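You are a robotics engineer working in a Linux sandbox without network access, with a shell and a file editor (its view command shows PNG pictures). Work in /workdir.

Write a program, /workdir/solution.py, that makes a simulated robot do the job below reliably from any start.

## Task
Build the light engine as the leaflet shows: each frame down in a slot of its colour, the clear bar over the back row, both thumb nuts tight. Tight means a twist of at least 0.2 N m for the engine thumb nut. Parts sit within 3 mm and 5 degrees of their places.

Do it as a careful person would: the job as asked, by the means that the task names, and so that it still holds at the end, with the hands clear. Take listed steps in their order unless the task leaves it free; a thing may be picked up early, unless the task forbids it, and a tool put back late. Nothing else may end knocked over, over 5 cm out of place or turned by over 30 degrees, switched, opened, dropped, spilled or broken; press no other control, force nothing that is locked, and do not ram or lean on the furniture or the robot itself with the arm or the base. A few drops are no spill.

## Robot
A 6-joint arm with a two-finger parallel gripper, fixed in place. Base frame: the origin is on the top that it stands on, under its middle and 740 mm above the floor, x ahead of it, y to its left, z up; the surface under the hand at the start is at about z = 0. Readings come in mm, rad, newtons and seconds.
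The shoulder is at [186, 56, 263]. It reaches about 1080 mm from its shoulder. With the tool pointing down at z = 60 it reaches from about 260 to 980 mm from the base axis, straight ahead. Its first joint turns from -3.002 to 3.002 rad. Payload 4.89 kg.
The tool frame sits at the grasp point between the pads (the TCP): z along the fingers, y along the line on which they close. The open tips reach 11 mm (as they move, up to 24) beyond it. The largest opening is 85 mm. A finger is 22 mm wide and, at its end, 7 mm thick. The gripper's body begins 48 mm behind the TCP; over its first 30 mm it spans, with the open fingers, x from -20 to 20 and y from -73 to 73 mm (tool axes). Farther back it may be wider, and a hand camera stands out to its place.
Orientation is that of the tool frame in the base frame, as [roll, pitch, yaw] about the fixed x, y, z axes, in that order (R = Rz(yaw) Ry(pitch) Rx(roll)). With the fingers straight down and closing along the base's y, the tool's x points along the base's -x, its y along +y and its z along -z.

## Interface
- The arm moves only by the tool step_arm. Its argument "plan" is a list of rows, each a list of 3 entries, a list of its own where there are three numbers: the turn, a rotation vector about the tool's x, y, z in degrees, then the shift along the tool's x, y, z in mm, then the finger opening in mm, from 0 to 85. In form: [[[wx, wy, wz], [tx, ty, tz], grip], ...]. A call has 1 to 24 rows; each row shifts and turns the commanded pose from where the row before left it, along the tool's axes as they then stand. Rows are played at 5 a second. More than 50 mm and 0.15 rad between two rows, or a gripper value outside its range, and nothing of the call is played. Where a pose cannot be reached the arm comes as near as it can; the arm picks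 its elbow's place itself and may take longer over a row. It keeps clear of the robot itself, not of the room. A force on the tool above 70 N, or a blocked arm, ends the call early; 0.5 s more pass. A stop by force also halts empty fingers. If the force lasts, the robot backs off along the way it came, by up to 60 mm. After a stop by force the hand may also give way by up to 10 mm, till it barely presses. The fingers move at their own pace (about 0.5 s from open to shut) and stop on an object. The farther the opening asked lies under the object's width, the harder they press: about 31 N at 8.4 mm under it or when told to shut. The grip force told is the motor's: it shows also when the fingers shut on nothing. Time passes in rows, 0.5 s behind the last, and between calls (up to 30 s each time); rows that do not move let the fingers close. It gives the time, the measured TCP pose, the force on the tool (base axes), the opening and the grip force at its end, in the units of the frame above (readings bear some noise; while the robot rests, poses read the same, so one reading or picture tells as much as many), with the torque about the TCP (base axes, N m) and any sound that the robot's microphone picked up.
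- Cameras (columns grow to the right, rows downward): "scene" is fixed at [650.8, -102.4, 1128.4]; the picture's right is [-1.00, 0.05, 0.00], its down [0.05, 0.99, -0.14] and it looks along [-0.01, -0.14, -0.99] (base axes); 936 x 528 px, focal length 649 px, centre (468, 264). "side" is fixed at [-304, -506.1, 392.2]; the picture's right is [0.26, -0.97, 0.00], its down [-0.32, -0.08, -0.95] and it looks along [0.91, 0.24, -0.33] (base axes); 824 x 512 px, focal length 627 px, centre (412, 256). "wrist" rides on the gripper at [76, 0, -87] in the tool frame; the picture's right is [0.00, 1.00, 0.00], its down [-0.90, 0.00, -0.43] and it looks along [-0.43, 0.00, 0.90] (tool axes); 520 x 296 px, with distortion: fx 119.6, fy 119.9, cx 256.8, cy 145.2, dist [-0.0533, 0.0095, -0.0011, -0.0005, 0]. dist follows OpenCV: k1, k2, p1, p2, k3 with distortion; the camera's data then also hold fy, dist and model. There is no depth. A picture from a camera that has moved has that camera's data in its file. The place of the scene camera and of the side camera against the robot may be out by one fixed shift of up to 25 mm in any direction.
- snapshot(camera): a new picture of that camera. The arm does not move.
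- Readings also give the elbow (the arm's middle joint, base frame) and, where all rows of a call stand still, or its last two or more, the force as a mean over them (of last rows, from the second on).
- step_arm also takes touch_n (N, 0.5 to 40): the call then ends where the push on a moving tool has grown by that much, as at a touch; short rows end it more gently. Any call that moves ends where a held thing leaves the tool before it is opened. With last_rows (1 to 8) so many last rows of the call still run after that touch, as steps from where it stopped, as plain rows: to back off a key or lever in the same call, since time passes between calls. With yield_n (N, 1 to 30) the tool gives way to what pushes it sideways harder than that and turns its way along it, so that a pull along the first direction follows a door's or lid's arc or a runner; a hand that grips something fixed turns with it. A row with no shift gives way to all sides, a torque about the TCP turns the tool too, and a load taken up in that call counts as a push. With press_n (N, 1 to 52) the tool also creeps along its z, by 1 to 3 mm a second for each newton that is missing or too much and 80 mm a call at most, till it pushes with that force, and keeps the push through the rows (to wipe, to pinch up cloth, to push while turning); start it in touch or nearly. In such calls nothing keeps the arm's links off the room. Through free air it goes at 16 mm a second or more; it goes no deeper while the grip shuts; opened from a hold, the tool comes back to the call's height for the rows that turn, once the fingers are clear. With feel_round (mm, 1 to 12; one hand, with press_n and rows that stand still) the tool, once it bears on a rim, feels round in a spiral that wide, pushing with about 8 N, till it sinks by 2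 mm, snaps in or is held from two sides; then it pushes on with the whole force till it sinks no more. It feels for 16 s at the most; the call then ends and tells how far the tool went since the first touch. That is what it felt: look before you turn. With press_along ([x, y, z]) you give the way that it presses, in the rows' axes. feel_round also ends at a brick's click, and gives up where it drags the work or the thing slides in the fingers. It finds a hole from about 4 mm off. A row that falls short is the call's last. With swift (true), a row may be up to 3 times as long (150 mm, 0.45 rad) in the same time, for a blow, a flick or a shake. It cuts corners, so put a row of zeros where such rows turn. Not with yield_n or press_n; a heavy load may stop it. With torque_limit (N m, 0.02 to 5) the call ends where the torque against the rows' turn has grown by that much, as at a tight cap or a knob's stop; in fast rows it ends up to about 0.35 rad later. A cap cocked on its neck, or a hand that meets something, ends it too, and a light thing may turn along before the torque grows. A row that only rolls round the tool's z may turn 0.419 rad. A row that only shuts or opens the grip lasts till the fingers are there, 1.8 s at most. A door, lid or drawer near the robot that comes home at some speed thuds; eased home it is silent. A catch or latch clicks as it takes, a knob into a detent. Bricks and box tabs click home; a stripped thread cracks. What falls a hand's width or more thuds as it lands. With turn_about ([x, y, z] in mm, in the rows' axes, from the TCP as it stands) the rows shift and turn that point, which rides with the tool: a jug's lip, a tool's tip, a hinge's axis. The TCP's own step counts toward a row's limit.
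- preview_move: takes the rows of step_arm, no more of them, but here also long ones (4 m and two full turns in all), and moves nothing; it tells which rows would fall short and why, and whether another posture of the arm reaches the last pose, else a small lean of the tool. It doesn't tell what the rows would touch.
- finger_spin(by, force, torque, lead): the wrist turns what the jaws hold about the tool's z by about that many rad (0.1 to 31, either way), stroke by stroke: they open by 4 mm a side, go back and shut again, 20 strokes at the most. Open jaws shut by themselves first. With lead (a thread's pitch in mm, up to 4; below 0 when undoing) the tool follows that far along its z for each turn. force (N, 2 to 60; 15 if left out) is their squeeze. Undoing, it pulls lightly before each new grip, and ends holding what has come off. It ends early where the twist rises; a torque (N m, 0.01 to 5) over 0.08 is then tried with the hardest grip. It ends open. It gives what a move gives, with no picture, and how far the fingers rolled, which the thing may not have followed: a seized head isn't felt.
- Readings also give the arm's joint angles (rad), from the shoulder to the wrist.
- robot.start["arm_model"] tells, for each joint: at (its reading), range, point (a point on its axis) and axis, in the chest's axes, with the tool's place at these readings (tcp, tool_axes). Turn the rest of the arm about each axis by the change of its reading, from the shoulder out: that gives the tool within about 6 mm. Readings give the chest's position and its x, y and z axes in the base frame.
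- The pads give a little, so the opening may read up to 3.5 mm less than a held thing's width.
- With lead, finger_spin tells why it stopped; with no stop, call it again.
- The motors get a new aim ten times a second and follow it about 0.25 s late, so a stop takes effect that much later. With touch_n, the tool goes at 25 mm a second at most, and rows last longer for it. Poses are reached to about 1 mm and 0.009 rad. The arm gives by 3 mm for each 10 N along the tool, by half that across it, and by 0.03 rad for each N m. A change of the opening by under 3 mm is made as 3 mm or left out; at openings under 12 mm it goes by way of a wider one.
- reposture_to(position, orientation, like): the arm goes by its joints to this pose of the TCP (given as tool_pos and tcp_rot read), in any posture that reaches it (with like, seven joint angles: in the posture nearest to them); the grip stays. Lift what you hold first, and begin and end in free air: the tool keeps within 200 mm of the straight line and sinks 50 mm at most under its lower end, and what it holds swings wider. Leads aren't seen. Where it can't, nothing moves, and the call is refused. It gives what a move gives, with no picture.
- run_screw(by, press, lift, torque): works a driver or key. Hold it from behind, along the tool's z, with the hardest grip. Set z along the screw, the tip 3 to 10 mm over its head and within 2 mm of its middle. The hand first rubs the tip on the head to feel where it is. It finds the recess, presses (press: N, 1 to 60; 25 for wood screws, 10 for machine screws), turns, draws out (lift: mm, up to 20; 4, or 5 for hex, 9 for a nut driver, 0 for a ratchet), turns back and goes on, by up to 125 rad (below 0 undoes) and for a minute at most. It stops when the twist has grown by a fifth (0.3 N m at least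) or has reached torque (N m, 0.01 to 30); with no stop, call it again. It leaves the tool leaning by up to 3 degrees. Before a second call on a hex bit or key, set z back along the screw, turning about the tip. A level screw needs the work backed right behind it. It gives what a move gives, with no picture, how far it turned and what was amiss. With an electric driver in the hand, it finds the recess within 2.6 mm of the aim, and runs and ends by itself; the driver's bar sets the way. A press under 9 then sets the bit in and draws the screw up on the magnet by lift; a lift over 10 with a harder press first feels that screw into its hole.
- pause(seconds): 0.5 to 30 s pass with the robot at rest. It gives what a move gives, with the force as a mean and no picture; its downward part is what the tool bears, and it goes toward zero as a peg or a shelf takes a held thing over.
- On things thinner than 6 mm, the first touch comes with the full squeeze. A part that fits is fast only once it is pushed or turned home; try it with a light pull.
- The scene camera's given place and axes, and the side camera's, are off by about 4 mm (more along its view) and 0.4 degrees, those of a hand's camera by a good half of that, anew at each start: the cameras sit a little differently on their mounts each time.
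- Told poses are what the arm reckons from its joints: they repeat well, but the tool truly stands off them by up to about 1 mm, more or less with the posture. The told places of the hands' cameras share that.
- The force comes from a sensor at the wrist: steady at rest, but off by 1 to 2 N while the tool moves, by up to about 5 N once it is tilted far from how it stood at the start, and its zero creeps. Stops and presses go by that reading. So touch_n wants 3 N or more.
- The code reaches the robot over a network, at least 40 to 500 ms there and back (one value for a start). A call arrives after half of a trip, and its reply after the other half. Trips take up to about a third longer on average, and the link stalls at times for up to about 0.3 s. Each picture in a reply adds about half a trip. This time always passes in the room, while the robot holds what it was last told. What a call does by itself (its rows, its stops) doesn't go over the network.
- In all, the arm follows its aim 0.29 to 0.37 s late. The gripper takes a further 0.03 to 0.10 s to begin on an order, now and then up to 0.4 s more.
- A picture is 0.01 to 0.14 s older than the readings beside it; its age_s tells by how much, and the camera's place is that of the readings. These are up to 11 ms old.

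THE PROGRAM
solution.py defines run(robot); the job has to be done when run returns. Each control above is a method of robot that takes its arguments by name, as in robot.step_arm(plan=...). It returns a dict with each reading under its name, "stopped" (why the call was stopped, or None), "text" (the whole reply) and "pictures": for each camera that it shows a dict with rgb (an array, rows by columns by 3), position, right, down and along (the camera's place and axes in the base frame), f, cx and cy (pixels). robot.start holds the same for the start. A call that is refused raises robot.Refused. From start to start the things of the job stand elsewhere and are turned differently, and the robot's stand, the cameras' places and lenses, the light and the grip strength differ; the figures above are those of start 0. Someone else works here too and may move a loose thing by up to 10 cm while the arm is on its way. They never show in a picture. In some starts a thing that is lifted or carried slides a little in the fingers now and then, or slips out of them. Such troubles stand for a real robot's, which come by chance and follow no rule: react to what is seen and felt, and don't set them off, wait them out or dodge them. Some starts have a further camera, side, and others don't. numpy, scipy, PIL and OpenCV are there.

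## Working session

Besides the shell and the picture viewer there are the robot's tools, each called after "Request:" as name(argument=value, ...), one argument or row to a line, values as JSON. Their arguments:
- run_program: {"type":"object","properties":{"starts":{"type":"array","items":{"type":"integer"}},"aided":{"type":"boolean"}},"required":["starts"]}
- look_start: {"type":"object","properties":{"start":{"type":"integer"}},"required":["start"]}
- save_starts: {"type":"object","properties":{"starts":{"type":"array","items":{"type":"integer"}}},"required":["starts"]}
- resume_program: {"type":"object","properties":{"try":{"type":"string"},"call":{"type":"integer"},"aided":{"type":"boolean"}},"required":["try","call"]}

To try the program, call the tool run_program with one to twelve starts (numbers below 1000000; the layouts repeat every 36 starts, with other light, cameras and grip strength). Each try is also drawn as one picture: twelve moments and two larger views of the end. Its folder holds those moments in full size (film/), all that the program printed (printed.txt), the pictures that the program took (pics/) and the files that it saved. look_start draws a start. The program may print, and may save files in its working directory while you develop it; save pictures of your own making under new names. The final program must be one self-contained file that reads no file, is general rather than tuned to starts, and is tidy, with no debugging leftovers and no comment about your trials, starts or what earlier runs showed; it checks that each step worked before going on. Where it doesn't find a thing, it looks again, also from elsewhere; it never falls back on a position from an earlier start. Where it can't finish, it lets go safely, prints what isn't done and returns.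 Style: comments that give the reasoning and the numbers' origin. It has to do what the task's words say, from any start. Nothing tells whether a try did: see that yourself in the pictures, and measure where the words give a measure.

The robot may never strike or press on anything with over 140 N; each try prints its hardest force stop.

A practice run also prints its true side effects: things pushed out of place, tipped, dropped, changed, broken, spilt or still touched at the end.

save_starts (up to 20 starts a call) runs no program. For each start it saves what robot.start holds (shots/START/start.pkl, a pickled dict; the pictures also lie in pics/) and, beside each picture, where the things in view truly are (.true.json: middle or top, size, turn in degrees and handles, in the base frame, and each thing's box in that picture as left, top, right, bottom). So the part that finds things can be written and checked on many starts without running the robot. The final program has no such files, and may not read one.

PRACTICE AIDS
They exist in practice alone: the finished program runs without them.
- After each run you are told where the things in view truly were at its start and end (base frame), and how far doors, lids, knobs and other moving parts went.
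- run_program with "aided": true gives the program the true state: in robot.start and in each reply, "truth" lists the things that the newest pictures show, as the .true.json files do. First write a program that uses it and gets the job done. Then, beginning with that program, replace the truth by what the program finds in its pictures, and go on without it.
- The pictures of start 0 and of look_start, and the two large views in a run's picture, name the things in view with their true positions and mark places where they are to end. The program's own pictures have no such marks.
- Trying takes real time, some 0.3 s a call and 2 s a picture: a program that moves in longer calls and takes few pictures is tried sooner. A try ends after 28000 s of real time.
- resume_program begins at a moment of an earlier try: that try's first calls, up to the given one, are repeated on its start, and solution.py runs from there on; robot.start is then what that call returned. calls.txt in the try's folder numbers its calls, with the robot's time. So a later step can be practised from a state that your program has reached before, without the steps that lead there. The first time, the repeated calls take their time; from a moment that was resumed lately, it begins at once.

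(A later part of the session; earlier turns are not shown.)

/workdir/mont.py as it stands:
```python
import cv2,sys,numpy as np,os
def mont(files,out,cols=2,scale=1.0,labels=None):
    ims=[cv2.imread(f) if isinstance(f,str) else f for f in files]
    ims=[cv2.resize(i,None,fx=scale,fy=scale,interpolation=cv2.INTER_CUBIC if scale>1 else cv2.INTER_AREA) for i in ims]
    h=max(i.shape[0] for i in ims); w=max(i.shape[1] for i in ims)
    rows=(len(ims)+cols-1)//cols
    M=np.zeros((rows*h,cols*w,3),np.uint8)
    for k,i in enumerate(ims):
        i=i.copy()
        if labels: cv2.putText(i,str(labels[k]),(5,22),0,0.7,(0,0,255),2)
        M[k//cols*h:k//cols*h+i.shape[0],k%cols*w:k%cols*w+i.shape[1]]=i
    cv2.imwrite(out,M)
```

```bash
cd /workdir && ls && cat src/vision.py && cat src/arm.py
```

```text
base_x.py
cal12.pkl
eng_scene.pkl
fit1.pkl
geo.py
leaf.py
mk.py
model0.py
model1.py
model2.py
mont.py
obs.pkl
pics
runs
shapefit.py
shots
solution.py
src
start0
t1.py
t10.py
t2.py
t3.py
t4.py
t5.py
t6.py
t7.py
t8.py
t9.py
tt.py
v
x1.py
x2.py
x3.py
x4.py
x5.py
xbase.py
import numpy as np
import cv2
from scipy.spatial.transform import Rotation


def rot(vector):
    return cv2.Rodrigues(np.asarray(vector, float))[0]


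def rot_z(degrees):
    return rot([0, 0, np.radians(degrees)])


def pose(p=(0, 0, 0), R=None):
    T = np.eye(4)
    T[:3, 3] = p
    if R is not None:
        T[:3, :3] = R
    return T


def flat(x, y, z=0.0, yaw=0.0):
    return pose((x, y, z), rot_z(yaw))


def inv(T):
    return pose(-T[:3, :3].T @ T[:3, 3], T[:3, :3].T)


def apply(T, X):
    return np.asarray(X, float) @ T[:3, :3].T + T[:3, 3]


def yaw_of(T):
    return np.degrees(np.arctan2(T[1, 0], T[0, 0]))


def nudged(T, d):
    return T @ pose(d[:3], rot(d[3:]))


def offset(A, B):
    D = inv(A) @ B
    return np.r_[D[:3, 3], Rotation.from_matrix(D[:3, :3]).as_rotvec()]


class Solid:
    def __init__(self, paint, T, size, round_=False):
        self.paint, self.T, self.half, self.round = paint, T, np.array(size, float) / 2, round_


def box(paint, x, y, z):
    lo, hi = np.array([x, y, z], float).T
    return Solid(paint, pose((lo + hi) / 2), np.abs(hi - lo))


def disc(paint, x, y, z, diameter):
    return Solid(paint, pose((x, y, (z[0] + z[1]) / 2)), (diameter, diameter, z[1] - z[0]), True)


def placed(T, solids):
    return [Solid(s.paint, T @ s.T, 2 * s.half, s.round) for s in solids]


HULL = np.array([[x, y, z] for x in (-1, 0, 1) for y in (-1, 0, 1) for z in (-1, 0, 1)], float)


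class View:
    _rays = {}

    def __init__(self, picture):
        self.rgb = picture['rgb'].astype(np.float32)
        self.h, self.w = self.rgb.shape[:2]
        axes = np.array([picture[k] for k in ('right', 'down', 'along')], float).T
        self.T = pose(picture['position'], Rotation.from_matrix(axes).as_matrix())
        self.f = np.array([picture['f'], picture.get('fy', picture['f'])], float)
        self.c = np.array([picture['cx'], picture['cy']], float)
        self.dist = np.array(picture.get('dist', np.zeros(5)), float)
        self.valid = np.ones((self.h, self.w), np.float32)

    def pixels(self, C):
        z = np.maximum(C[..., 2], 1.0)
        x, y = C[..., 0] / z, C[..., 1] / z
        k1, k2, p1, p2, k3 = self.dist
        r2 = np.minimum(x * x + y * y, 9.0)
        k = 1 + r2 * (k1 + r2 * (k2 + r2 * k3))
        return np.stack([x * k + 2 * p1 * x * y + p2 * (r2 + 2 * x * x),
                         y * k + 2 * p2 * x * y + p1 * (r2 + 2 * y * y)], -1) * self.f + self.c

    def project(self, X):
        return self.pixels(apply(inv(self.T), X))

    def rays(self, fine):
        key = (self.w, self.h, fine, *self.f, *self.c, *self.dist)
        if key not in View._rays:
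            u, v = np.meshgrid((np.arange(self.w * fine) + 0.5) / fine - 0.5,
                               (np.arange(self.h * fine) + 0.5) / fine - 0.5)
            x, y = (u - self.c[0]) / self.f[0], (v - self.c[1]) / self.f[1]
            if self.dist.any():
                for _ in range(25):
                    miss = (np.dstack([u, v]) - self.pixels(np.dstack([x, y, np.ones_like(x)]))) / self.f
                    x, y = x + 0.8 * miss[..., 0], y + 0.8 * miss[..., 1]
            View._rays[key] = (x.astype(np.float32), y.astype(np.float32))
        return View._rays[key]

    def window(self, T, solids, margin):
        X = np.concatenate([apply(T @ s.T, HULL * s.half) for s in solids])
        uv = self.project(X)
        lo = np.clip(np.floor(uv.min(0) - margin), 0, [self.w, self.h]).astype(int)
        hi = np.clip(np.ceil(uv.max(0) + margin + 1), 0, [self.w, self.h]).astype(int)
        return lo[0], lo[1], hi[0], hi[1]


def cast(solid, origin, d):
    hx, hy, hz = solid.half.astype(np.float32)
    with np.errstate(divide='ignore', invalid='ignore'):
        def slab(k, h):
            a, b = (-h - origin[k]) / d[k], (h - origin[k]) / d[k]
            return np.minimum(a, b), np.maximum(a, b)
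        z_in, z_out = slab(2, hz)
        if solid.round:
            a = d[0] * d[0] + d[1] * d[1]
            side = origin[0] * d[1] - origin[1] * d[0]
            mid = -(origin[0] * d[0] + origin[1] * d[1]) / a
            reach = np.sqrt(hx * hx * a - side * side) / a
            near, far = np.maximum(mid - reach, z_in), np.minimum(mid + reach, z_out)
            face = np.where(z_in >= near, 2, 0)
        else:
            (x_in, x_out), (y_in, y_out) = slab(0, hx), slab(1, hy)
            near = np.maximum(np.maximum(x_in, y_in), z_in)
            far = np.minimum(np.minimum(x_out, y_out), z_out)
            face = np.where(z_in >= near, 2, np.where(y_in >= near, 1, 0))
        return near, (near < far) & (near > 0), face


def render(view, bodies, window, fine):
    x0, y0, x1, y1 = window
    rx, ry = (r[y0 * fine:y1 * fine, x0 * fine:x1 * fine] for r in view.rays(fine))
    depth = np.full(rx.shape, 1e5, np.float32)
    label = np.zeros(rx.shape, np.int32)
    faces = {(-1, 'table', 2): 0}
    to_camera = inv(view.T)
    for number, (T, solids) in enumerate(bodies):
        if not solids:
            continue
        poses = to_camera @ T @ np.array([s.T for s in solids])
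        hulls = (HULL * np.array([s.half for s in solids])[:, None]) @ poses[:, :3, :3].transpose(0, 2, 1) + poses[:, None, :3, 3]
        uv = (view.pixels(hulls) + 0.5 - [x0, y0]) * fine
        los = np.clip(uv.min(1) - fine, 0, rx.shape[::-1]).astype(int)
        his = np.clip(uv.max(1) + fine + 1, 0, rx.shape[::-1]).astype(int)
        for s, M, lo, hi in zip(solids, poses, los, his):
            if lo[0] >= hi[0] or lo[1] >= hi[1]:
                continue
            part = np.s_[lo[1]:hi[1], lo[0]:hi[0]]
            R = M[:3, :3].astype(np.float32)
            d = [R[0, k] * rx[part] + R[1, k] * ry[part] + R[2, k] for k in range(3)]
            near, hit, face = cast(s, (-M[:3, :3].T @ M[:3, 3]).astype(np.float32), d)
            hit &= near < depth[part]
            if hit.any():
                sides = (0, 0, 2) if s.paint.endswith('.') else (0, 1, 2)
                codes = np.array([faces.setdefault((number, s.paint, k), len(faces)) for k in sides])
                np.copyto(depth[part], near, where=hit)
                np.copyto(label[part], codes[face], where=hit)
    return label, depth, list(faces), (rx, ry)


def blur(image, sigma):
    return cv2.GaussianBlur(image, (0, 0), sigma, borderType=cv2.BORDER_REPLICATE)


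def smooth(image, cell):
    h, w = image.shape[:2]
    small = cv2.resize(image, (max(1, w // cell), max(1, h // cell)), interpolation=cv2.INTER_AREA)
    return cv2.resize(blur(small, 1.0), (w, h), interpolation=cv2.INTER_LINEAR)


class Match:
    def __init__(self, view, bodies, window, fine=3, soften=0.0, sharp=0.9):
        self.view, self.bodies, self.window, self.fine = view, bodies, window, fine
        x0, y0, x1, y1 = window
        h, w = y1 - y0, x1 - x0
        self.label, self.depth, self.faces, self.rays = render(view, bodies, window, fine)
        self.sigma = float(np.hypot(sharp, soften))
        self.image = view.rgb[y0:y1, x0:x1]
        valid = view.valid[y0:y1, x0:x1]
        if soften:
            self.image, valid = blur(self.image, soften), np.clip(5 * blur(valid, soften) - 4, 0, 1)
        self.cell = (np.arange(h * fine)[:, None] // fine) * w + np.arange(w * fine) // fine
        n = len(self.faces)
        cover = np.bincount((self.label * (h * w) + self.cell).ravel(), minlength=n * h * w)
        cover = cover.astype(np.float32).reshape(n, h, w) / fine ** 2
        self.cover = cover = np.array([blur(c, self.sigma) for c in cover])
        A, I = cover.reshape(n, -1), self.image.reshape(-1, 3)
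        self.area = A @ valid.ravel()
        weight = valid
        for _ in range(2):
            Aw = A * weight.ravel()
            mean = Aw @ I / (Aw.sum(1)[:, None] + 1e-6)
            self.colours = np.linalg.solve(Aw @ A.T + 0.3 * np.eye(n), Aw @ I + 0.3 * mean).astype(np.float32)
            miss = self.image - (A.T @ self.colours).reshape(h, w, 3)
            weight = valid / (1 + (miss ** 2).sum(2) / 60 ** 2)
        self.shade = {}
        cell = int(4 + 5 * soften)
        for k in np.flatnonzero(self.area > 6 * cell ** 2):
            inner = (cover[k] ** 4 * weight)[..., None]
            self.shade[k] = smooth(inner * miss, cell) / (smooth(inner, cell)[..., None] + 0.02)
        for k, shade in self.shade.items():
            miss = miss - cover[k][..., None] * shade
        self.miss, self.valid = miss, valid
        self.weight = valid / (1 + blur((miss ** 2).sum(2), 1.0) / 30 ** 2)

    def slopes(self, body=None):
        h, w = self.weight.shape
        owner = np.array([f[0] for f in self.faces])
        out = np.zeros((6, 3, h * w), np.float32)
        for axis, (one, two) in enumerate(((np.s_[:, :-1], np.s_[:, 1:]), (np.s_[:-1], np.s_[1:]))):
            edge = self.label[one] != self.label[two]
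            a, b = self.label[one][edge], self.label[two][edge]
            first = self.depth[one][edge] < self.depth[two][edge]
            front = owner[np.where(first, a, b)]
            z = np.minimum(self.depth[one][edge], self.depth[two][edge])
            C = np.stack([self.rays[0][one][edge] * z, self.rays[1][one][edge] * z, z], 1).astype(float)
            cells = self.cell[one][edge], self.cell[two][edge]
            jump = self.colours[b] - self.colours[a]
            for k, shade in self.shade.items():
                jump += ((b == k) * 1.0 - (a == k))[:, None] * shade.reshape(-1, 3)[cells[0]]
            if body is None:
                M, sign = np.eye(4), -1.0
            else:
                M, sign = inv(self.view.T) @ self.bodies[body][0], 1.0 * (front == body)
            base = self.view.pixels(C)[:, axis]
            grad = np.stack([self.view.pixels(C + 0.01 * M[:3, k])[:, axis] - base for k in range(3)], 1) / 0.01
            flow = np.c_[grad, np.cross(apply(inv(M), C), grad)] * np.reshape(sign, (-1, 1))
            for k in range(6):
                for c in range(3):
                    value = -flow[:, k] * jump[:, c] / (2 * self.fine)
                    out[k, c] += np.bincount(cells[0], value, h * w) + np.bincount(cells[1], value, h * w)
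        return blur(np.ascontiguousarray(out.reshape(18, h, w).transpose(1, 2, 0)), self.sigma).reshape(h, w, 6, 3)

    def normal(self, body=None):
        J = self.slopes(body).transpose(0, 1, 3, 2).reshape(-1, 6).astype(float)
        Jw = J * np.repeat(self.weight.ravel(), 3)[:, None] / 30 ** 2
        return Jw.T @ J, Jw.T @ self.miss.ravel()
from vision import *


def tool_pose(reply):
    return pose(reply['tool_pos'], Rotation.from_euler('xyz', reply['tcp_rot']).as_matrix())


def hand(p, yaw, tilt=0.0):
    """Tool pose at p, fingers down, camera towards yaw; a positive tilt swings the fingers towards the camera."""
    return pose(p, rot_z(yaw) @ np.diag([1.0, -1.0, -1.0]) @ rot([0, np.radians(tilt), 0]))


def lifted(T, dz):
    return pose((0, 0, dz)) @ T


class Kinematics:
    def __init__(self, start):
        model = start['arm_model']
        keep = [0, 1, 3, 4, 5, 6]
        point, axis = np.array(model['point'])[keep], np.array(model['axis'])[keep]
        self.range = np.array(model['range'])[keep]
        self.base = point[0] + np.round(start['chest position'])
        self.upper, self.fore = (np.linalg.norm(np.cross(point[k + 1] - point[k], axis[1])) for k in (1, 2))
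        self.beside = (point[4] - point[0]) @ axis[1]
        self.ahead = (point[4] - point[5]) @ axis[4]
        self.hand = (model['tcp'] - point[4]) @ axis[5]

    def to_wrist(self, T):
        x, z = T[:3, 0], T[:3, 2]
        w = T[:3, 3] - self.hand * z - self.base
        far = max(np.hypot(w[0], w[1]), self.beside + 1)
        swing = np.arctan2(w[1], w[0]) - np.arcsin(self.beside / far)
        x, z = (rot([0, 0, -swing]) @ np.c_[x, z]).T
        pitch = np.arctan2(-z[0], -z[2])
        home = np.array([-np.cos(pitch), 0, np.sin(pitch)])
        roll = np.arctan2(np.cross(home, x) @ z, home @ x)
        return np.array([swing, np.sqrt(far ** 2 - self.beside ** 2), w[2], pitch, -np.arcsin(z[1]), roll])

    def from_wrist(self, w):
        swing, out, up, pitch, lean, roll = w
        S = rot([0, 0, swing])
        R = S @ rot([0, pitch, 0]) @ rot([-lean, 0, 0]) @ np.diag([-1.0, 1.0, -1.0]) @ rot([0, 0, roll])
        return pose(self.base + S @ [out, self.beside, up] + self.hand * R[:, 2], R)

    def joints(self, T):
        swing, out, up, pitch, lean, roll = self.to_wrist(T)
        out, up = out - self.ahead * np.cos(pitch), up + self.ahead * np.sin(pitch)
        bend = np.arccos(np.clip((out ** 2 + up ** 2 - self.upper ** 2 - self.fore ** 2) / (2 * self.upper * self.fore), -1, 1))
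        lift = np.arctan2(out, up) - np.arctan2(self.fore * np.sin(bend), self.upper + self.fore * np.cos(bend))
        return np.array([swing, lift, bend, lift + bend - pitch, lean + np.pi / 2, roll])

    def forward(self, q):
        pitch = q[1] + q[2] - q[3]
        out = self.upper * np.sin(q[1]) + self.fore * np.sin(q[1] + q[2]) + self.ahead * np.cos(pitch)
        up = self.upper * np.cos(q[1]) + self.fore * np.cos(q[1] + q[2]) - self.ahead * np.sin(pitch)
        return self.from_wrist([q[0], out, up, pitch, q[4] - np.pi / 2, q[5]])

    def reaches(self, T, spare=0.05):
        q = self.joints(T)
        return bool(q[2] > 0.2 and np.all(q > self.range[:, 0] + spare) and np.all(q < self.range[:, 1] - spare))

    def way(self, A, B, step=45.0, turn=0.14):
        a, b = self.to_wrist(A), self.to_wrist(B)
        n = 1
        while True:
            poses = [self.from_wrist(a + (b - a) * k / n) for k in range(n + 1)]
            steps = np.array([offset(P, Q) for P, Q in zip(poses, poses[1:])]).reshape(n, 2, 3)
            need = (np.linalg.norm(steps, axis=2) / [step, turn]).max()
            if need <= 1:
                return poses[1:]
            n = max(n + 1, int(n * need))


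class Arm:
    def __init__(self, robot):
        self.robot, self.kin = robot, Kinematics(robot.start)
        self.opening = 85.0
        self.read(robot.start)

    def read(self, reply):
        self.reply, self.T = reply, tool_pose(reply)
        self.width, self.force = reply['width'], np.array(reply.get('mean force', reply['ft_force']), float)
        return reply

    def rows(self, poses):
        steps = [offset(A, B) for A, B in zip([self.T] + poses, poses)]
        return [[np.degrees(d[3:]).tolist(), d[:3].tolist(), float(self.opening)] for d in steps]

    def play(self, poses, **options):
        return self.read(self.robot.step_arm(plan=self.rows(poses), **options))['stopped']

    def go(self, goal, step=45.0, **options):
        while True:
            poses = self.kin.way(self.T, goal, step)
            stopped = self.play(poses[:24], **options)
            if stopped or len(poses) <= 24:
                return stopped

    def shift(self, d, step=45.0, **options):
        n = int(np.ceil(np.linalg.norm(d) / step + 1e-6))
        return self.play([pose(np.multiply(d, k / n)) @ self.T for k in range(1, n + 1)], **options)

    def grip(self, opening):
        self.opening = opening
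        self.play([self.T])

    def trim(self, goal, **options):
        for _ in range(3):
            miss = goal[:3, 3] - self.T[:3, 3]
            turn = Rotation.from_matrix(goal[:3, :3] @ self.T[:3, :3].T).as_rotvec()
            miss = np.where(np.abs(miss) > (0.6, 0.6, 1.0), np.round(miss), 0)
            turn = np.where(np.abs(turn) > np.radians((0.45, 0.45, 0.3)), turn, 0)
            if not miss.any() and not turn.any():
                break
            if self.play([pose(self.T[:3, 3] + miss, rot(turn) @ self.T[:3, :3])], **options):
                return self.reply['stopped']
        return None
```

```bash
cd /workdir && cat xbase.py x5.py && cat model0.py model1.py model2.py
```

```text
import pickle
np.set_printoptions(suppress=True,precision=2,linewidth=200)
ENG=flat(499.45,-270.29,0,0.01)
class X(Arm):
    shots=[]
    def log(s,tag):
        r=s.reply
        print(tag,'t',r['time'],'p',r['tool_pos'],'rot',r['tcp_rot'],'F',r['ft_force'],'M',r['torque'],'w',r['width'],r['finger_force'],'stop',str(r['stopped'])[:70])
    def snap(s,tag,cam='wrist'):
        r=s.robot.snapshot(camera=cam);P=dict(r['pictures'][cam]);P.update(tag=tag,cam=cam,T=s.T,width=s.width,tool_pos=s.reply['tool_pos'],tcp_rot=s.reply['tcp_rot'])
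        s.shots.append(P);pickle.dump(s.shots,open('shots.pkl','wb'))
    def over(s,T,z=150):
        if s.T[2,3]<z-2: s.shift((0,0,z-s.T[2,3]))
        s.go(lifted(T,z-T[2,3]))
def tip(w): return -32.7+np.sqrt(57**2-(w/2-6)**2)
def pick(a,T,op,hold=0):
    a.grip(op); a.over(T,140); a.go(lifted(T,25)); a.trim(lifted(T,25)); a.snap('prepick'); a.go(T,5,touch_n=5); a.trim(T); a.log('at')
    a.grip(hold); a.log('gripped'); a.snap('gripped'); a.shift((0,0,20),5); a.log('lifted'); a.shift((0,0,80),20); a.log('up')
def short(r): return {k:v for k,v in r.items() if k not in ('text','joint angles','elbow','chest position','chest axes','pictures')}
def run(robot):
    a=X(robot); a.opening=24
    G=hand((0,0,11),0,15)@pose((0,0,-tip(24)))
    pick(a,flat(295.5,-144.3,0,170)@G,42)
    T=flat(420,-470,0,170)@G; a.over(T,130); a.go(lifted(T,5)); a.shift((0,0,-8),1,touch_n=4); a.log('down'); p=(a.T@inv(G))[:3,3]; a.grip(40); a.shift((0,0,30),10); a.snap('nut')
    pick(a,hand((p[0],p[1],9+tip(24)),-90),42)
    T=ENG@hand((164,76,56.5+9+tip(24)),-90); a.over(T,150)
    H=lifted(T,20); a.go(H); a.trim(H); a.snap('nuthover'); a.log('hover')
    a.shift((0,0,-20),1,touch_n=5); a.log('touch'); a.snap('nuton')
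    for i in range(8):
        r=a.read(robot.finger_spin(by=12.5,force=15,lead=1.0,torque=0.3)); print(short(r)); a.snap('spun')
        if r['stopped']: break
    a.snap('spun','side')
import sys; sys.path.insert(0,'/workdir/src')
from vision import *
PAR=dict(px=177.,py=101.,pz=3.,dx=172.,dy0=-32.,dy1=98.,dz=10.,lx0=-88.,lx1=-18.,ly0=-96.,
 tx0=28.,tx1=136.,ty0=-80.,ty1=-50.,row0=76.,row1=38.,rowg=36.,row2=2.,
 xa=-129.,xb=-93.,xc=-54.,xd=24.,x1=60.,x2=86.,x3=112.,x4=138.,side=34.,post0=-162.,post1=163.,postd=16.,postz=51.,studd=6.,studz=68.,
 gin=19.,gout=22.,glip=15.,gw=4.,gwo=7.,gz=30.,pl=15.,pw=6.,
 fx=113.,fin=21.,fout=24.,flip=18.,fw=7.,fwo=10.,fz=28.,
 qin=16.,qout=19.,qlip=9.,qz=18.,
 ly=-35.,lin=27.,lout=30.,llip=23.,lw=3.,lwo=6.,lz=34.)
def channels(a,b,lip,w,wo,z):
    out=[]
    for s in (-1,1):
        out+=[box('guide.',(s*a,s*b),(-wo,wo),z)]+[box('guide.',(s*lip,s*a),(t*w,t*wo),z) for t in (-1,1)]
    return out
def slots(p):
    g=type('o',(),p)
    return [('red',g.xc-g.side,g.row2,90),('green',g.xc,g.rowg,0),('blue',g.xc+g.side,g.row2,90),('brown',g.xa,g.row0,45),('brown',g.xa,g.row2,-45),('brown',g.xd,g.row2,45),
      ('yellow',g.xd,g.row0,45),('purple',g.xc,g.row0,45),('orange',g.xa,g.row1,0),('orange',g.xb,g.row0,90),('teal',g.x1,g.row0,90),('pink',g.x2,g.row0,90),('white',g.x3,g.row0,90),('white',g.x4,g.row0,90)]
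def engine(p):
    g=type('o',(),p)
    S=[box('plate',(-g.px,g.px),(-g.py,g.py),(0,g.pz)),box('deck',(-g.dx,g.dx),(g.dy0,g.dy1),(g.pz,g.dz)),box('deck',(g.lx0,g.lx1),(g.ly0,g.dy0),(g.pz,g.dz)),box('label.',(g.tx0,g.tx1),(g.ty0,g.ty1),(0,g.pz+.2))]
    for c,x,y,a in slots(p):
        S+=placed(flat(x,y,0,a),[box(c+'.',(-g.pl,g.pl),(-g.pw,g.pw),(5,g.dz+.2))]+channels(g.gin,g.gout,g.glip,g.gw,g.gwo,(g.dz,g.gz)))
    S+=placed(flat(g.fx,g.row2),channels(g.fin,g.fout,g.flip,g.fw,g.fwo,(g.dz,g.fz)))
    S+=placed(flat(g.xc,g.row2),channels(g.qin,g.qout,g.qlip,g.qin,g.qout,(g.dz,g.qz)))
    S+=placed(flat(g.xc,g.ly),channels(g.lin,g.lout,g.llip,g.lw,g.lwo,(g.dz,g.lz)))
    for x in (g.post0,g.post1): S+=[disc('guide.',x,g.row0,(g.dz,g.postz),g.postd),disc('stud',x,g.row0,(g.postz,g.studz),g.studd)]
    return S
def finger_mask(v):
    m=np.ones((v.h,v.w),np.float32)
    cv2.fillPoly(m,[np.array([(30,296),(140,195),(170,186),(200,158),(220,158),(220,195),(205,220),(305,220),(292,195),(292,158),(312,158),(342,186),(375,195),(485,296)])],0)
    return m
def show(M,f=3):
    im=np.clip(np.hstack([M.image,M.image-M.miss,128+2*M.miss*M.valid[...,None]]),0,255).astype(np.uint8)[:,:,::-1]
    return cv2.resize(im,None,fx=f,fy=f,interpolation=cv2.INTER_CUBIC)
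def fitcam(v,bodies,win,steps=(3,3,2,2,1,1,0,0,0),sharp=0.9):
    for s in steps:
        M=Match(v,bodies,win,2 if s>1 else 3,s,sharp); H,g=M.normal()
        v.T=nudged(v.T,np.linalg.solve(H+np.diag([1e-3]*3+[1e3]*3),g))
    return M
PAINT={'table':(150,175,152),'plate':(140,140,146),'deck':(98,98,101),'label':(185,185,178),'guide':(28,29,28),'stud':(120,120,120),
 'red':(150,42,42),'green':(48,105,58),'blue':(48,68,135),'brown':(80,60,54),'yellow':(195,160,55),'purple':(95,55,140),'orange':(195,100,45),'teal':(55,135,138),'pink':(190,115,145),'white':(190,190,188)}
def plan_view(v,x,y,z,step):
    gx,gy=np.meshgrid(np.arange(x[0],x[1],step),np.arange(y[0],y[1],step))
    return np.dstack([gx,gy,np.full(gx.shape,float(z))])
def sample(v,X,img=None):
    uv=v.project(X).astype(np.float32)
    return cv2.remap(v.rgb if img is None else img,uv[...,0],uv[...,1],cv2.INTER_LINEAR)
def top_template(solids,half,step):
    gx,gy=np.meshgrid(np.arange(-half[0],half[0]+.1,step/3.),np.arange(-half[1],half[1]+.1,step/3.))
    im=np.zeros(gx.shape+(3,),np.float32);im[:]=PAINT['table']
    for s in sorted(solids,key=lambda s:s.T[2,3]+s.half[2]):
        L=apply(inv(s.T),np.dstack([gx,gy,0*gx]))
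        im[(abs(L[...,0])<s.half[0])&(abs(L[...,1])<s.half[1])]=PAINT[s.paint.strip('.')]
    return blur(im,2)[::3,::3]
def find_engine(v,E):
    step=4.;tp=top_template(E,(188,112),step);best=(-1,)
    g=np.arange(-640,641,step);gx,gy=np.meshgrid(g,g);src=blur(v.rgb,1.0)
    for a in range(0,360,4):
        T=flat(550,-150,10,a)
        im=sample(v,apply(T,np.dstack([gx,gy,0*gx])),src)
        _,m,_,(i,j)=cv2.minMaxLoc(cv2.matchTemplate(im,tp,cv2.TM_CCOEFF_NORMED))
        if m>best[0]: best=(m,T@flat(g[i]+188,g[j]+112,-10))
    return best
def fitbody(v,bodies,win,steps=(4,4,3,3,2,2,1,1,0,0,0),dof=(0,1,5),sharp=0.9):
    dof=list(dof)
    for s in steps:
        M=Match(v,bodies,win,2 if s>1 else 3,s,sharp); H,g=M.normal(0)
        d=np.zeros(6); d[dof]=np.linalg.solve((H+np.diag([1e-3]*3+[1e1]*3))[np.ix_(dof,dof)],g[dof])
        bodies[0]=(nudged(bodies[0][0],d),bodies[0][1])
    return bodies[0][0],M
from shapefit import *
EP=dict(px=178.,py0=-100.,py1=102.,pz=3.5,dx=174.,dy0=-30.,dy1=100.,dz=10.,lx0=-88.,lx1=-16.,ly0=-96.,
 tx0=28.,tx1=138.,ty0=-77.5,ty1=-47.,postd=15.,postz=50.5,studd=5.,studz=69.,rowg=34.,side=34.,
 gin=19.,gout=21.3,glip=14.6,gw=3.7,gwo=6.1,gz=31.,pl=13.8,pw=6.1,
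 fx=113.,fy=0.,fin=21.,fout=23.3,flip=16.7,fw=6.7,fwo=9.,fz=28.,qin=15.8,qout=18.4,qlip=7.7,qz=18.,
 ly=-36.,lin=27.,lout=29.6,llip=23.3,lw=3.5,lwo=6.2,lz=31.,post=164.,x1=60.,pitch=26.)
def slots1(g):
    return [('red',-52-g.side,0,90),('green',-52,g.rowg,0),('blue',-52+g.side,0,90),('brown',-128,76,45),('brown',-128,0,-45),('brown',24,0,45),
      ('yellow',24,76,45),('purple',-52,76,45),('orange',-128,38,0),('orange',-90,76,90)]+[(c,g.x1+g.pitch*i,76,90) for i,c in enumerate(['teal','pink','white','white'])]
def engine1(p):
    g=type('o',(),p)
    S=[box('plate',(-g.px,g.px),(g.py0,g.py1),(0,g.pz)),box('deck',(-g.dx,g.dx),(g.dy0,g.dy1),(g.pz,g.dz)),box('deck',(g.lx0,g.lx1),(g.ly0,g.dy0),(g.pz,g.dz)),box('label.',(g.tx0,g.tx1),(g.ty0,g.ty1),(0,g.pz+.2))]
    for c,x,y,a in slots1(g):
        Q=channels(g.gin,g.gout,g.glip,g.gw,g.gwo,(g.dz,g.gz))
        if a==45:
            Q+=[box(c+'.',(0,g.pl),(-g.pw,g.pw),(5,g.dz+.1))]+[Solid(c+'.',flat(-7,s*1.2,7.5,s*14),(15,6,5.2)) for s in (-1,1)]
        else: Q+=[box(c+'.',(-g.pl,g.pl),(-g.pw,g.pw),(5,g.dz+.1))]
        S+=placed(flat(x,y,0,a),Q)
    S+=placed(flat(g.fx,g.fy),channels(g.fin,g.fout,g.flip,g.fw,g.fwo,(g.dz,g.fz)))
    S+=placed(flat(-52,0),channels(g.qin,g.qout,g.qlip,g.qin,g.qout,(g.dz,g.qz)))
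    S+=placed(flat(-52,g.ly),channels(g.lin,g.lout,g.llip,g.lw,g.lwo,(g.dz,g.lz)))
    for x in (-g.post,g.post): S+=[disc('guide.',x,76,(g.dz,g.postz),g.postd),disc('stud',x,76,(g.postz,g.studz),g.studd)]
    return S
import pickle
from scipy.optimize import least_squares
def load12():
    return [pickle.load(open(f'runs/00{k}_start12/shots.pkl','rb')) for k in (4,5,7)]
def calib(obs,T,free=(0,1,2,5),verbose=True):
    free=list(free)
    def un(x):
        d=np.zeros(6);d[free]=x[6:];return d
    def res(x,ret=False):
        out=[]
        for T0,C,H in obs:
            d=offset(nudged(T,un(x))@C,nudged(T0,x[:6]))
            cov=np.linalg.inv(H)*9+np.diag([0.2**2]*3+[0.0007**2]*3)
            if ret:
                W=nudged(T0,x[:6])@inv(C); print(np.round(offset(nudged(T,un(x)),W)*[1,1,1,57.3,57.3,57.3],2))
            out.append(np.linalg.cholesky(np.linalg.inv(cov)).T@d)
        return np.r_[np.concatenate(out),x[:3]/3,x[3:6]/0.006]
    r=least_squares(res,np.zeros(6+len(free)),x_scale='jac');print(r.x.round(4),round(r.cost,1))
    if verbose: res(r.x,True)
    return r.x[:6],nudged(T,un(r.x))
from model1 import *
from mont import mont
HE,ENG12=pickle.load(open('cal12.pkl','rb'))
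def wv(P,x=HE):
    v=View(P); v.T=nudged(v.T,x); v.valid=finger_mask(v); return v
def G(p): return type('o',(),p)
def frame2(g,c,tab=False):
    S=[box(c,(-18,18),(-3,3),(g.wt,40)),box(c,(-18,18),(-3,3),(0,g.wb)),box(c,(-18,-g.wx),(-3,3),(g.wb,g.wt)),box(c,(g.wx,18),(-3,3),(g.wb,g.wt)),box('pane'+c+'.',(-g.wx,g.wx),(-g.wy,g.wy),(g.wb,g.wt))]
    if tab: S.append(box('tab'+c,(-g.tabx,g.tabx),(-g.taby,g.taby),(40,50)))
    return S
def rack2(p):
    g=G(p)
    S=[box('base',(-g.bx,g.bx),(-g.by,g.by),(0,g.bz))]+[box('wall',(s*g.wi,s*g.wo),(-g.by,g.by),(g.bz,g.wz)) for s in (-1,1)]
    e=[-g.by]+[y+s*g.gap for y in range(-108,109,36) for s in (-1,1)]+[g.by]
    S+=[box('block',(-g.wi,g.wi),(e[2*i],e[2*i+1]),(g.bz,g.kz)) for i in range(8)]
    for i in range(7): S+=placed(flat(0,-108+36*i,6),frame2(g,'f%d'%i,i==2))
    return placed(flat(g.x,g.y,g.z,g.a),S)
def prism2(p):
    g=G(p)
    return placed(flat(g.x,g.y,g.z,g.a),[box('base',(-15,15),(-15,15),(0,g.b)),box('glass',(-g.w,g.w),(-g.w,g.w),(g.b,g.c)),box('cap',(-15,15),(-15,15),(g.c,34))])
LY=pose((0,0,24),rot([-np.pi/2,0,0]))  # disc axis z -> +y
def lens2(p):
    g=G(p)
    S=[box('flange',(-26,26),(g.f0,g.f1),(0,48))]+placed(LY,[disc('barrel.',0,0,(g.y1,g.f0),g.d0),disc('barrel.',0,0,(g.y2,g.y1),g.d1),disc('barrel.',0,0,(g.y3,g.y2),g.d2),disc('barrel.',0,0,(-31,g.y3),g.d3)])
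    return placed(flat(g.x,g.y,g.z,g.a),S)
def fan2(p):
    g=G(p)
    S=[box('fan.',(-g.w+g.r,g.w-g.r),(-g.t,g.t),(0,g.h-g.r))]+[box('fan.',(s*(g.w-g.lug),s*g.w),(-g.tl,g.tl),z) for s in (-1,1) for z in ((0,g.lug),(g.h-g.lug,g.h))]
    S+=placed(pose((0,0,g.h/2),rot([-np.pi/2,0,0])),[disc('hub',0,0,(0,g.t+.1),g.hub)])
    return placed(flat(g.x,g.y,g.z,g.a),S)
def bar2(p):
    g=G(p)
    S=[box('bar',(-g.l,g.l),(-g.w,g.w),(0,g.t)),box('handle',(-g.hl,g.hl),(-g.hw,g.hw),(g.t,g.h))]+[disc('hole.',s*g.hx,0,(0,g.t+.05),g.hd) for s in (-1,1)]
    return placed(flat(g.x,g.y,g.z,g.a),S)
def fitshape(Ps,build,p,keys,it=10,name='a',soft=(2,0.5),wins=None):
    views=[dict(v=wv(P),T=np.eye(4),sharp=0.9,damp=[1e4]*3+[1e10]*3,win=wins and wins[i]) for i,P in enumerate(Ps)]
    import io,contextlib
    with contextlib.redirect_stdout(io.StringIO()):
        shapefit(views,build,p,[k for k in keys if k in 'xya'],6,soft=soft[0])
        shapefit(views,build,p,keys,it,soft=soft[1])
    print(name,p)
    out=[]
    for w in views:
        S=build(p);out.append(show(Match(w['v'],[(np.eye(4),S)],w['win'] or w['v'].window(np.eye(4),S,6)),3))
    return out
def nut2(p):
    g=G(p)
    return placed(flat(g.x,g.y,0),[disc('nut',0,0,(g.b,g.h),g.d),disc('hole',0,0,(1,g.h+.05),g.hd),disc('nut',0,0,(0,g.b),g.d2)])
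```

Request:
resume_program(
  try="010_start12",
  call=193,
)

```text
start 12: the program ran to its end; ended at 480 s after 37 calls; force stops 0; side effects: le block is still touched; picture: runs/013_start12/film.png
truly, at the start (base frame, mm): relay lens middle [247.0, -410.0, 26.0], turned 20.0 degrees; red picture panel middle [235.0, -376.0, 31.0], turned 20.0 degrees; fold mirror middle [223.0, -342.0, 26.0], turned 20.0 degrees; purple dichroic mirror middle [211.0, -308.0, 26.0], turned 20.0 degrees; fold mirror middle [199.0, -274.0, 26.0], turned 20.0 degrees; relay lens middle [187.0, -240.0, 26.0], turned 20.0 degrees; green picture panel middle [175.0, -206.0, 31.0], turned 20.0 degrees; lens array middle [749.0, -402.0, 26.0], turned 1.0 degrees; fold mirror middle [748.0, -366.0, 26.0], turned 1.0 degrees; blue picture panel middle [748.0, -330.0, 31.0], turned 1.0 degrees; polarising plate middle [747.0, -294.0, 26.0], turned 1.0 degrees; yellow dichroic mirror middle [746.0, -258.0, 26.0], turned 1.0 degrees; lens array middle [745.0, -222.0, 26.0], turned 1.0 degrees; condenser lens middle [744.0, -186.0, 26.0], turned 1.0 degrees; combining prism middle [146.0, -485.0, 17.0], turned 37.0 degrees; flanged zoom lens middle [902.0, -254.0, 24.0], turned 91.0 degrees
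truly, at the end (base frame, mm): relay lens middle [247.0, -410.0, 26.0], turned 20.0 degrees; red picture panel middle [235.0, -376.0, 31.0], turned 20.0 degrees; fold mirror middle [223.0, -342.0, 26.0], turned 20.0 degrees; purple dichroic mirror middle [211.0, -308.0, 26.0], turned 20.0 degrees; fold mirror middle [199.0, -274.0, 26.0], turned 20.0 degrees; relay lens middle [187.0, -240.0, 26.0], turned 20.0 degrees; green picture panel middle [175.0, -206.0, 31.0], turned 20.0 degrees; lens array middle [638.0, -194.0, 32.0], turned -90.0 degrees; fold mirror middle [748.0, -366.0, 26.0], turned 1.0 degrees; blue picture panel middle [748.0, -330.0, 31.0], turned 1.0 degrees; polarising plate middle [747.0, -294.0, 26.0], turned 1.0 degrees; yellow dichroic mirror middle [746.0, -258.0, 26.0], turned 1.0 degrees; lens array middle [745.0, -222.0, 26.0], turned 1.0 degrees; condenser lens middle [744.0, -186.0, 26.0], turned 1.0 degrees; combining prism middle [146.0, -485.0, 17.0], turned 37.0 degrees; flanged zoom lens middle [902.0, -254.0, 24.0], turned 90.0 degrees
at t 407.5 p [302.1, -145.7, 34.6] rot [3.138, -0.262, 2.969] F [0.7, 0.2, 0.5] M [-0.03, 0.06, 0.01] w 42.0 0.1 stop None
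gripped t 409.3 p [302.1, -145.4, 34.5] rot [3.136, -0.262, 2.969] F [0.7, -0.1, 0.3] M [-0.04, 0.05, 0.01] w 26.0 35.9 stop None
lifted t 412.0 p [301.8, -145.4, 55.1] rot [3.136, -0.262, 2.969] F [0.6, 0.1, -0.9] M [-0.01, 0.09, 0.02] w 26.0 35.8 stop None
up t 414.1 p [301.8, -145.0, 134.9] rot [3.136, -0.262, 2.969] F [0.2, 0.5, -0.6] M [-0.07, 0.01, 0.02] w 26.0 35.9 stop None
down t 420.3 p [426.8, -471.5, 38.5] rot [3.136, -0.259, 2.967] F [0.3, 0.3, 1.1] M [-0.05, 0.02, 0.01] w 26.0 36.1 stop stopped in row 5: the force on the tool changed by as much as was aske
at t 435.7 p [420.5, -470.3, 32.6] rot [-3.14, -0.004, -1.571] F [0.0, 0.5, 1.3] M [-0.07, 0.0, 0.01] w 42.8 0.0 stop None
gripped t 437.9 p [420.5, -470.2, 32.9] rot [-3.14, -0.002, -1.571] F [0.4, 0.7, 1.3] M [-0.12, 0.05, 0.01] w 23.9 35.7 stop None
lifted t 440.5 p [421.0, -470.1, 53.3] rot [-3.14, -0.002, -1.571] F [0.6, 0.5, -0.3] M [-0.09, 0.08, 0.0] w 23.9 35.7 stop None
up t 442.6 p [421.0, -470.3, 132.3] rot [3.136, 0.005, -1.571] F [0.4, 0.5, -0.6] M [-0.07, 0.05, -0.02] w 23.9 35.4 stop None
hover t 449.4 p [663.4, -194.3, 109.4] rot [-3.14, 0.0, -1.571] F [0.3, 0.9, 0.7] M [-0.13, 0.05, 0.02] w 23.9 35.6 stop None
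touch t 454.9 p [663.6, -194.2, 94.2] rot [-3.14, 0.0, -1.571] F [1.0, 1.1, 1.6] M [-0.15, 0.08, 0.0] w 23.9 36.2 stop stopped in row 19: the force on the tool changed by as much as was ask
{'stopped': 'the grip shut on nothing', 'time': 478.5, 'tool_pos': [663.7, -193.9, 91.0], 'tcp_rot': [3.14, 0.005, 3.135], 'ft_force': [0.7, 0.3, 0.5], 'mean force': [0.61, -0.38, 0.55], 'torque': [-0.12, 0.09, 0.01], 'width': 5.6, 'finger_force': 36.2, 'fingers rolled': 4.712, 'strokes': 2}
```

```bash
cd /workdir && cat mont.py && tail -20 runs/013_start12/calls.txt && python3 -c "
import pickle,cv2,numpy as np
S=pickle.load(open('runs/013_start12/shots.pkl','rb'))
print([(s['tag'],s['cam']) for s in S])
ims=[cv2.resize(s['rgb'][60:260,130:390,::-1],None,fx=2,fy=2,interpolation=cv2.INTER_CUBIC) for s in S if s['cam']=='wrist']
while len(ims)%3: ims.append(ims[0]*0)
cv2.imwrite('v/a.png',np.vstack([np.hstack(ims[i:i+3]) for i in range(0,len(ims),3)]))
"
```

```text
import cv2,sys,numpy as np,os
def mont(files,out,cols=2,scale=1.0,labels=None):
    ims=[cv2.imread(f) if isinstance(f,str) else f for f in files]
    ims=[cv2.resize(i,None,fx=scale,fy=scale,interpolation=cv2.INTER_CUBIC if scale>1 else cv2.INTER_AREA) for i in ims]
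    h=max(i.shape[0] for i in ims); w=max(i.shape[1] for i in ims)
    rows=(len(ims)+cols-1)//cols
    M=np.zeros((rows*h,cols*w,3),np.uint8)
    for k,i in enumerate(ims):
        i=i.copy()
        if labels: cv2.putText(i,str(labels[k]),(5,22),0,0.7,(0,0,255),2)
        M[k//cols*h:k//cols*h+i.shape[0],k%cols*w:k%cols*w+i.shape[1]]=i
    cv2.imwrite(out,M)
211 426.3 s step_arm
212 427.8 s step_arm
213 431.5 s step_arm
214 433.0 s step_arm
215 433.4 s snapshot
216 435.7 s step_arm
217 437.9 s step_arm
218 438.3 s snapshot
219 440.5 s step_arm
220 442.6 s step_arm
221 443.9 s step_arm
222 446.8 s step_arm
223 448.1 s step_arm
224 449.4 s step_arm
225 449.8 s snapshot
226 454.9 s step_arm
227 455.4 s snapshot
228 478.5 s finger_spin
229 479.0 s snapshot
230 479.6 s snapshot
[('prepick', 'wrist'), ('gripped', 'wrist'), ('nut', 'wrist'), ('prepick', 'wrist'), ('gripped', 'wrist'), ('nuthover', 'wrist'), ('nuton', 'wrist'), ('spun', 'wrist'), ('spun', 'side')]
```

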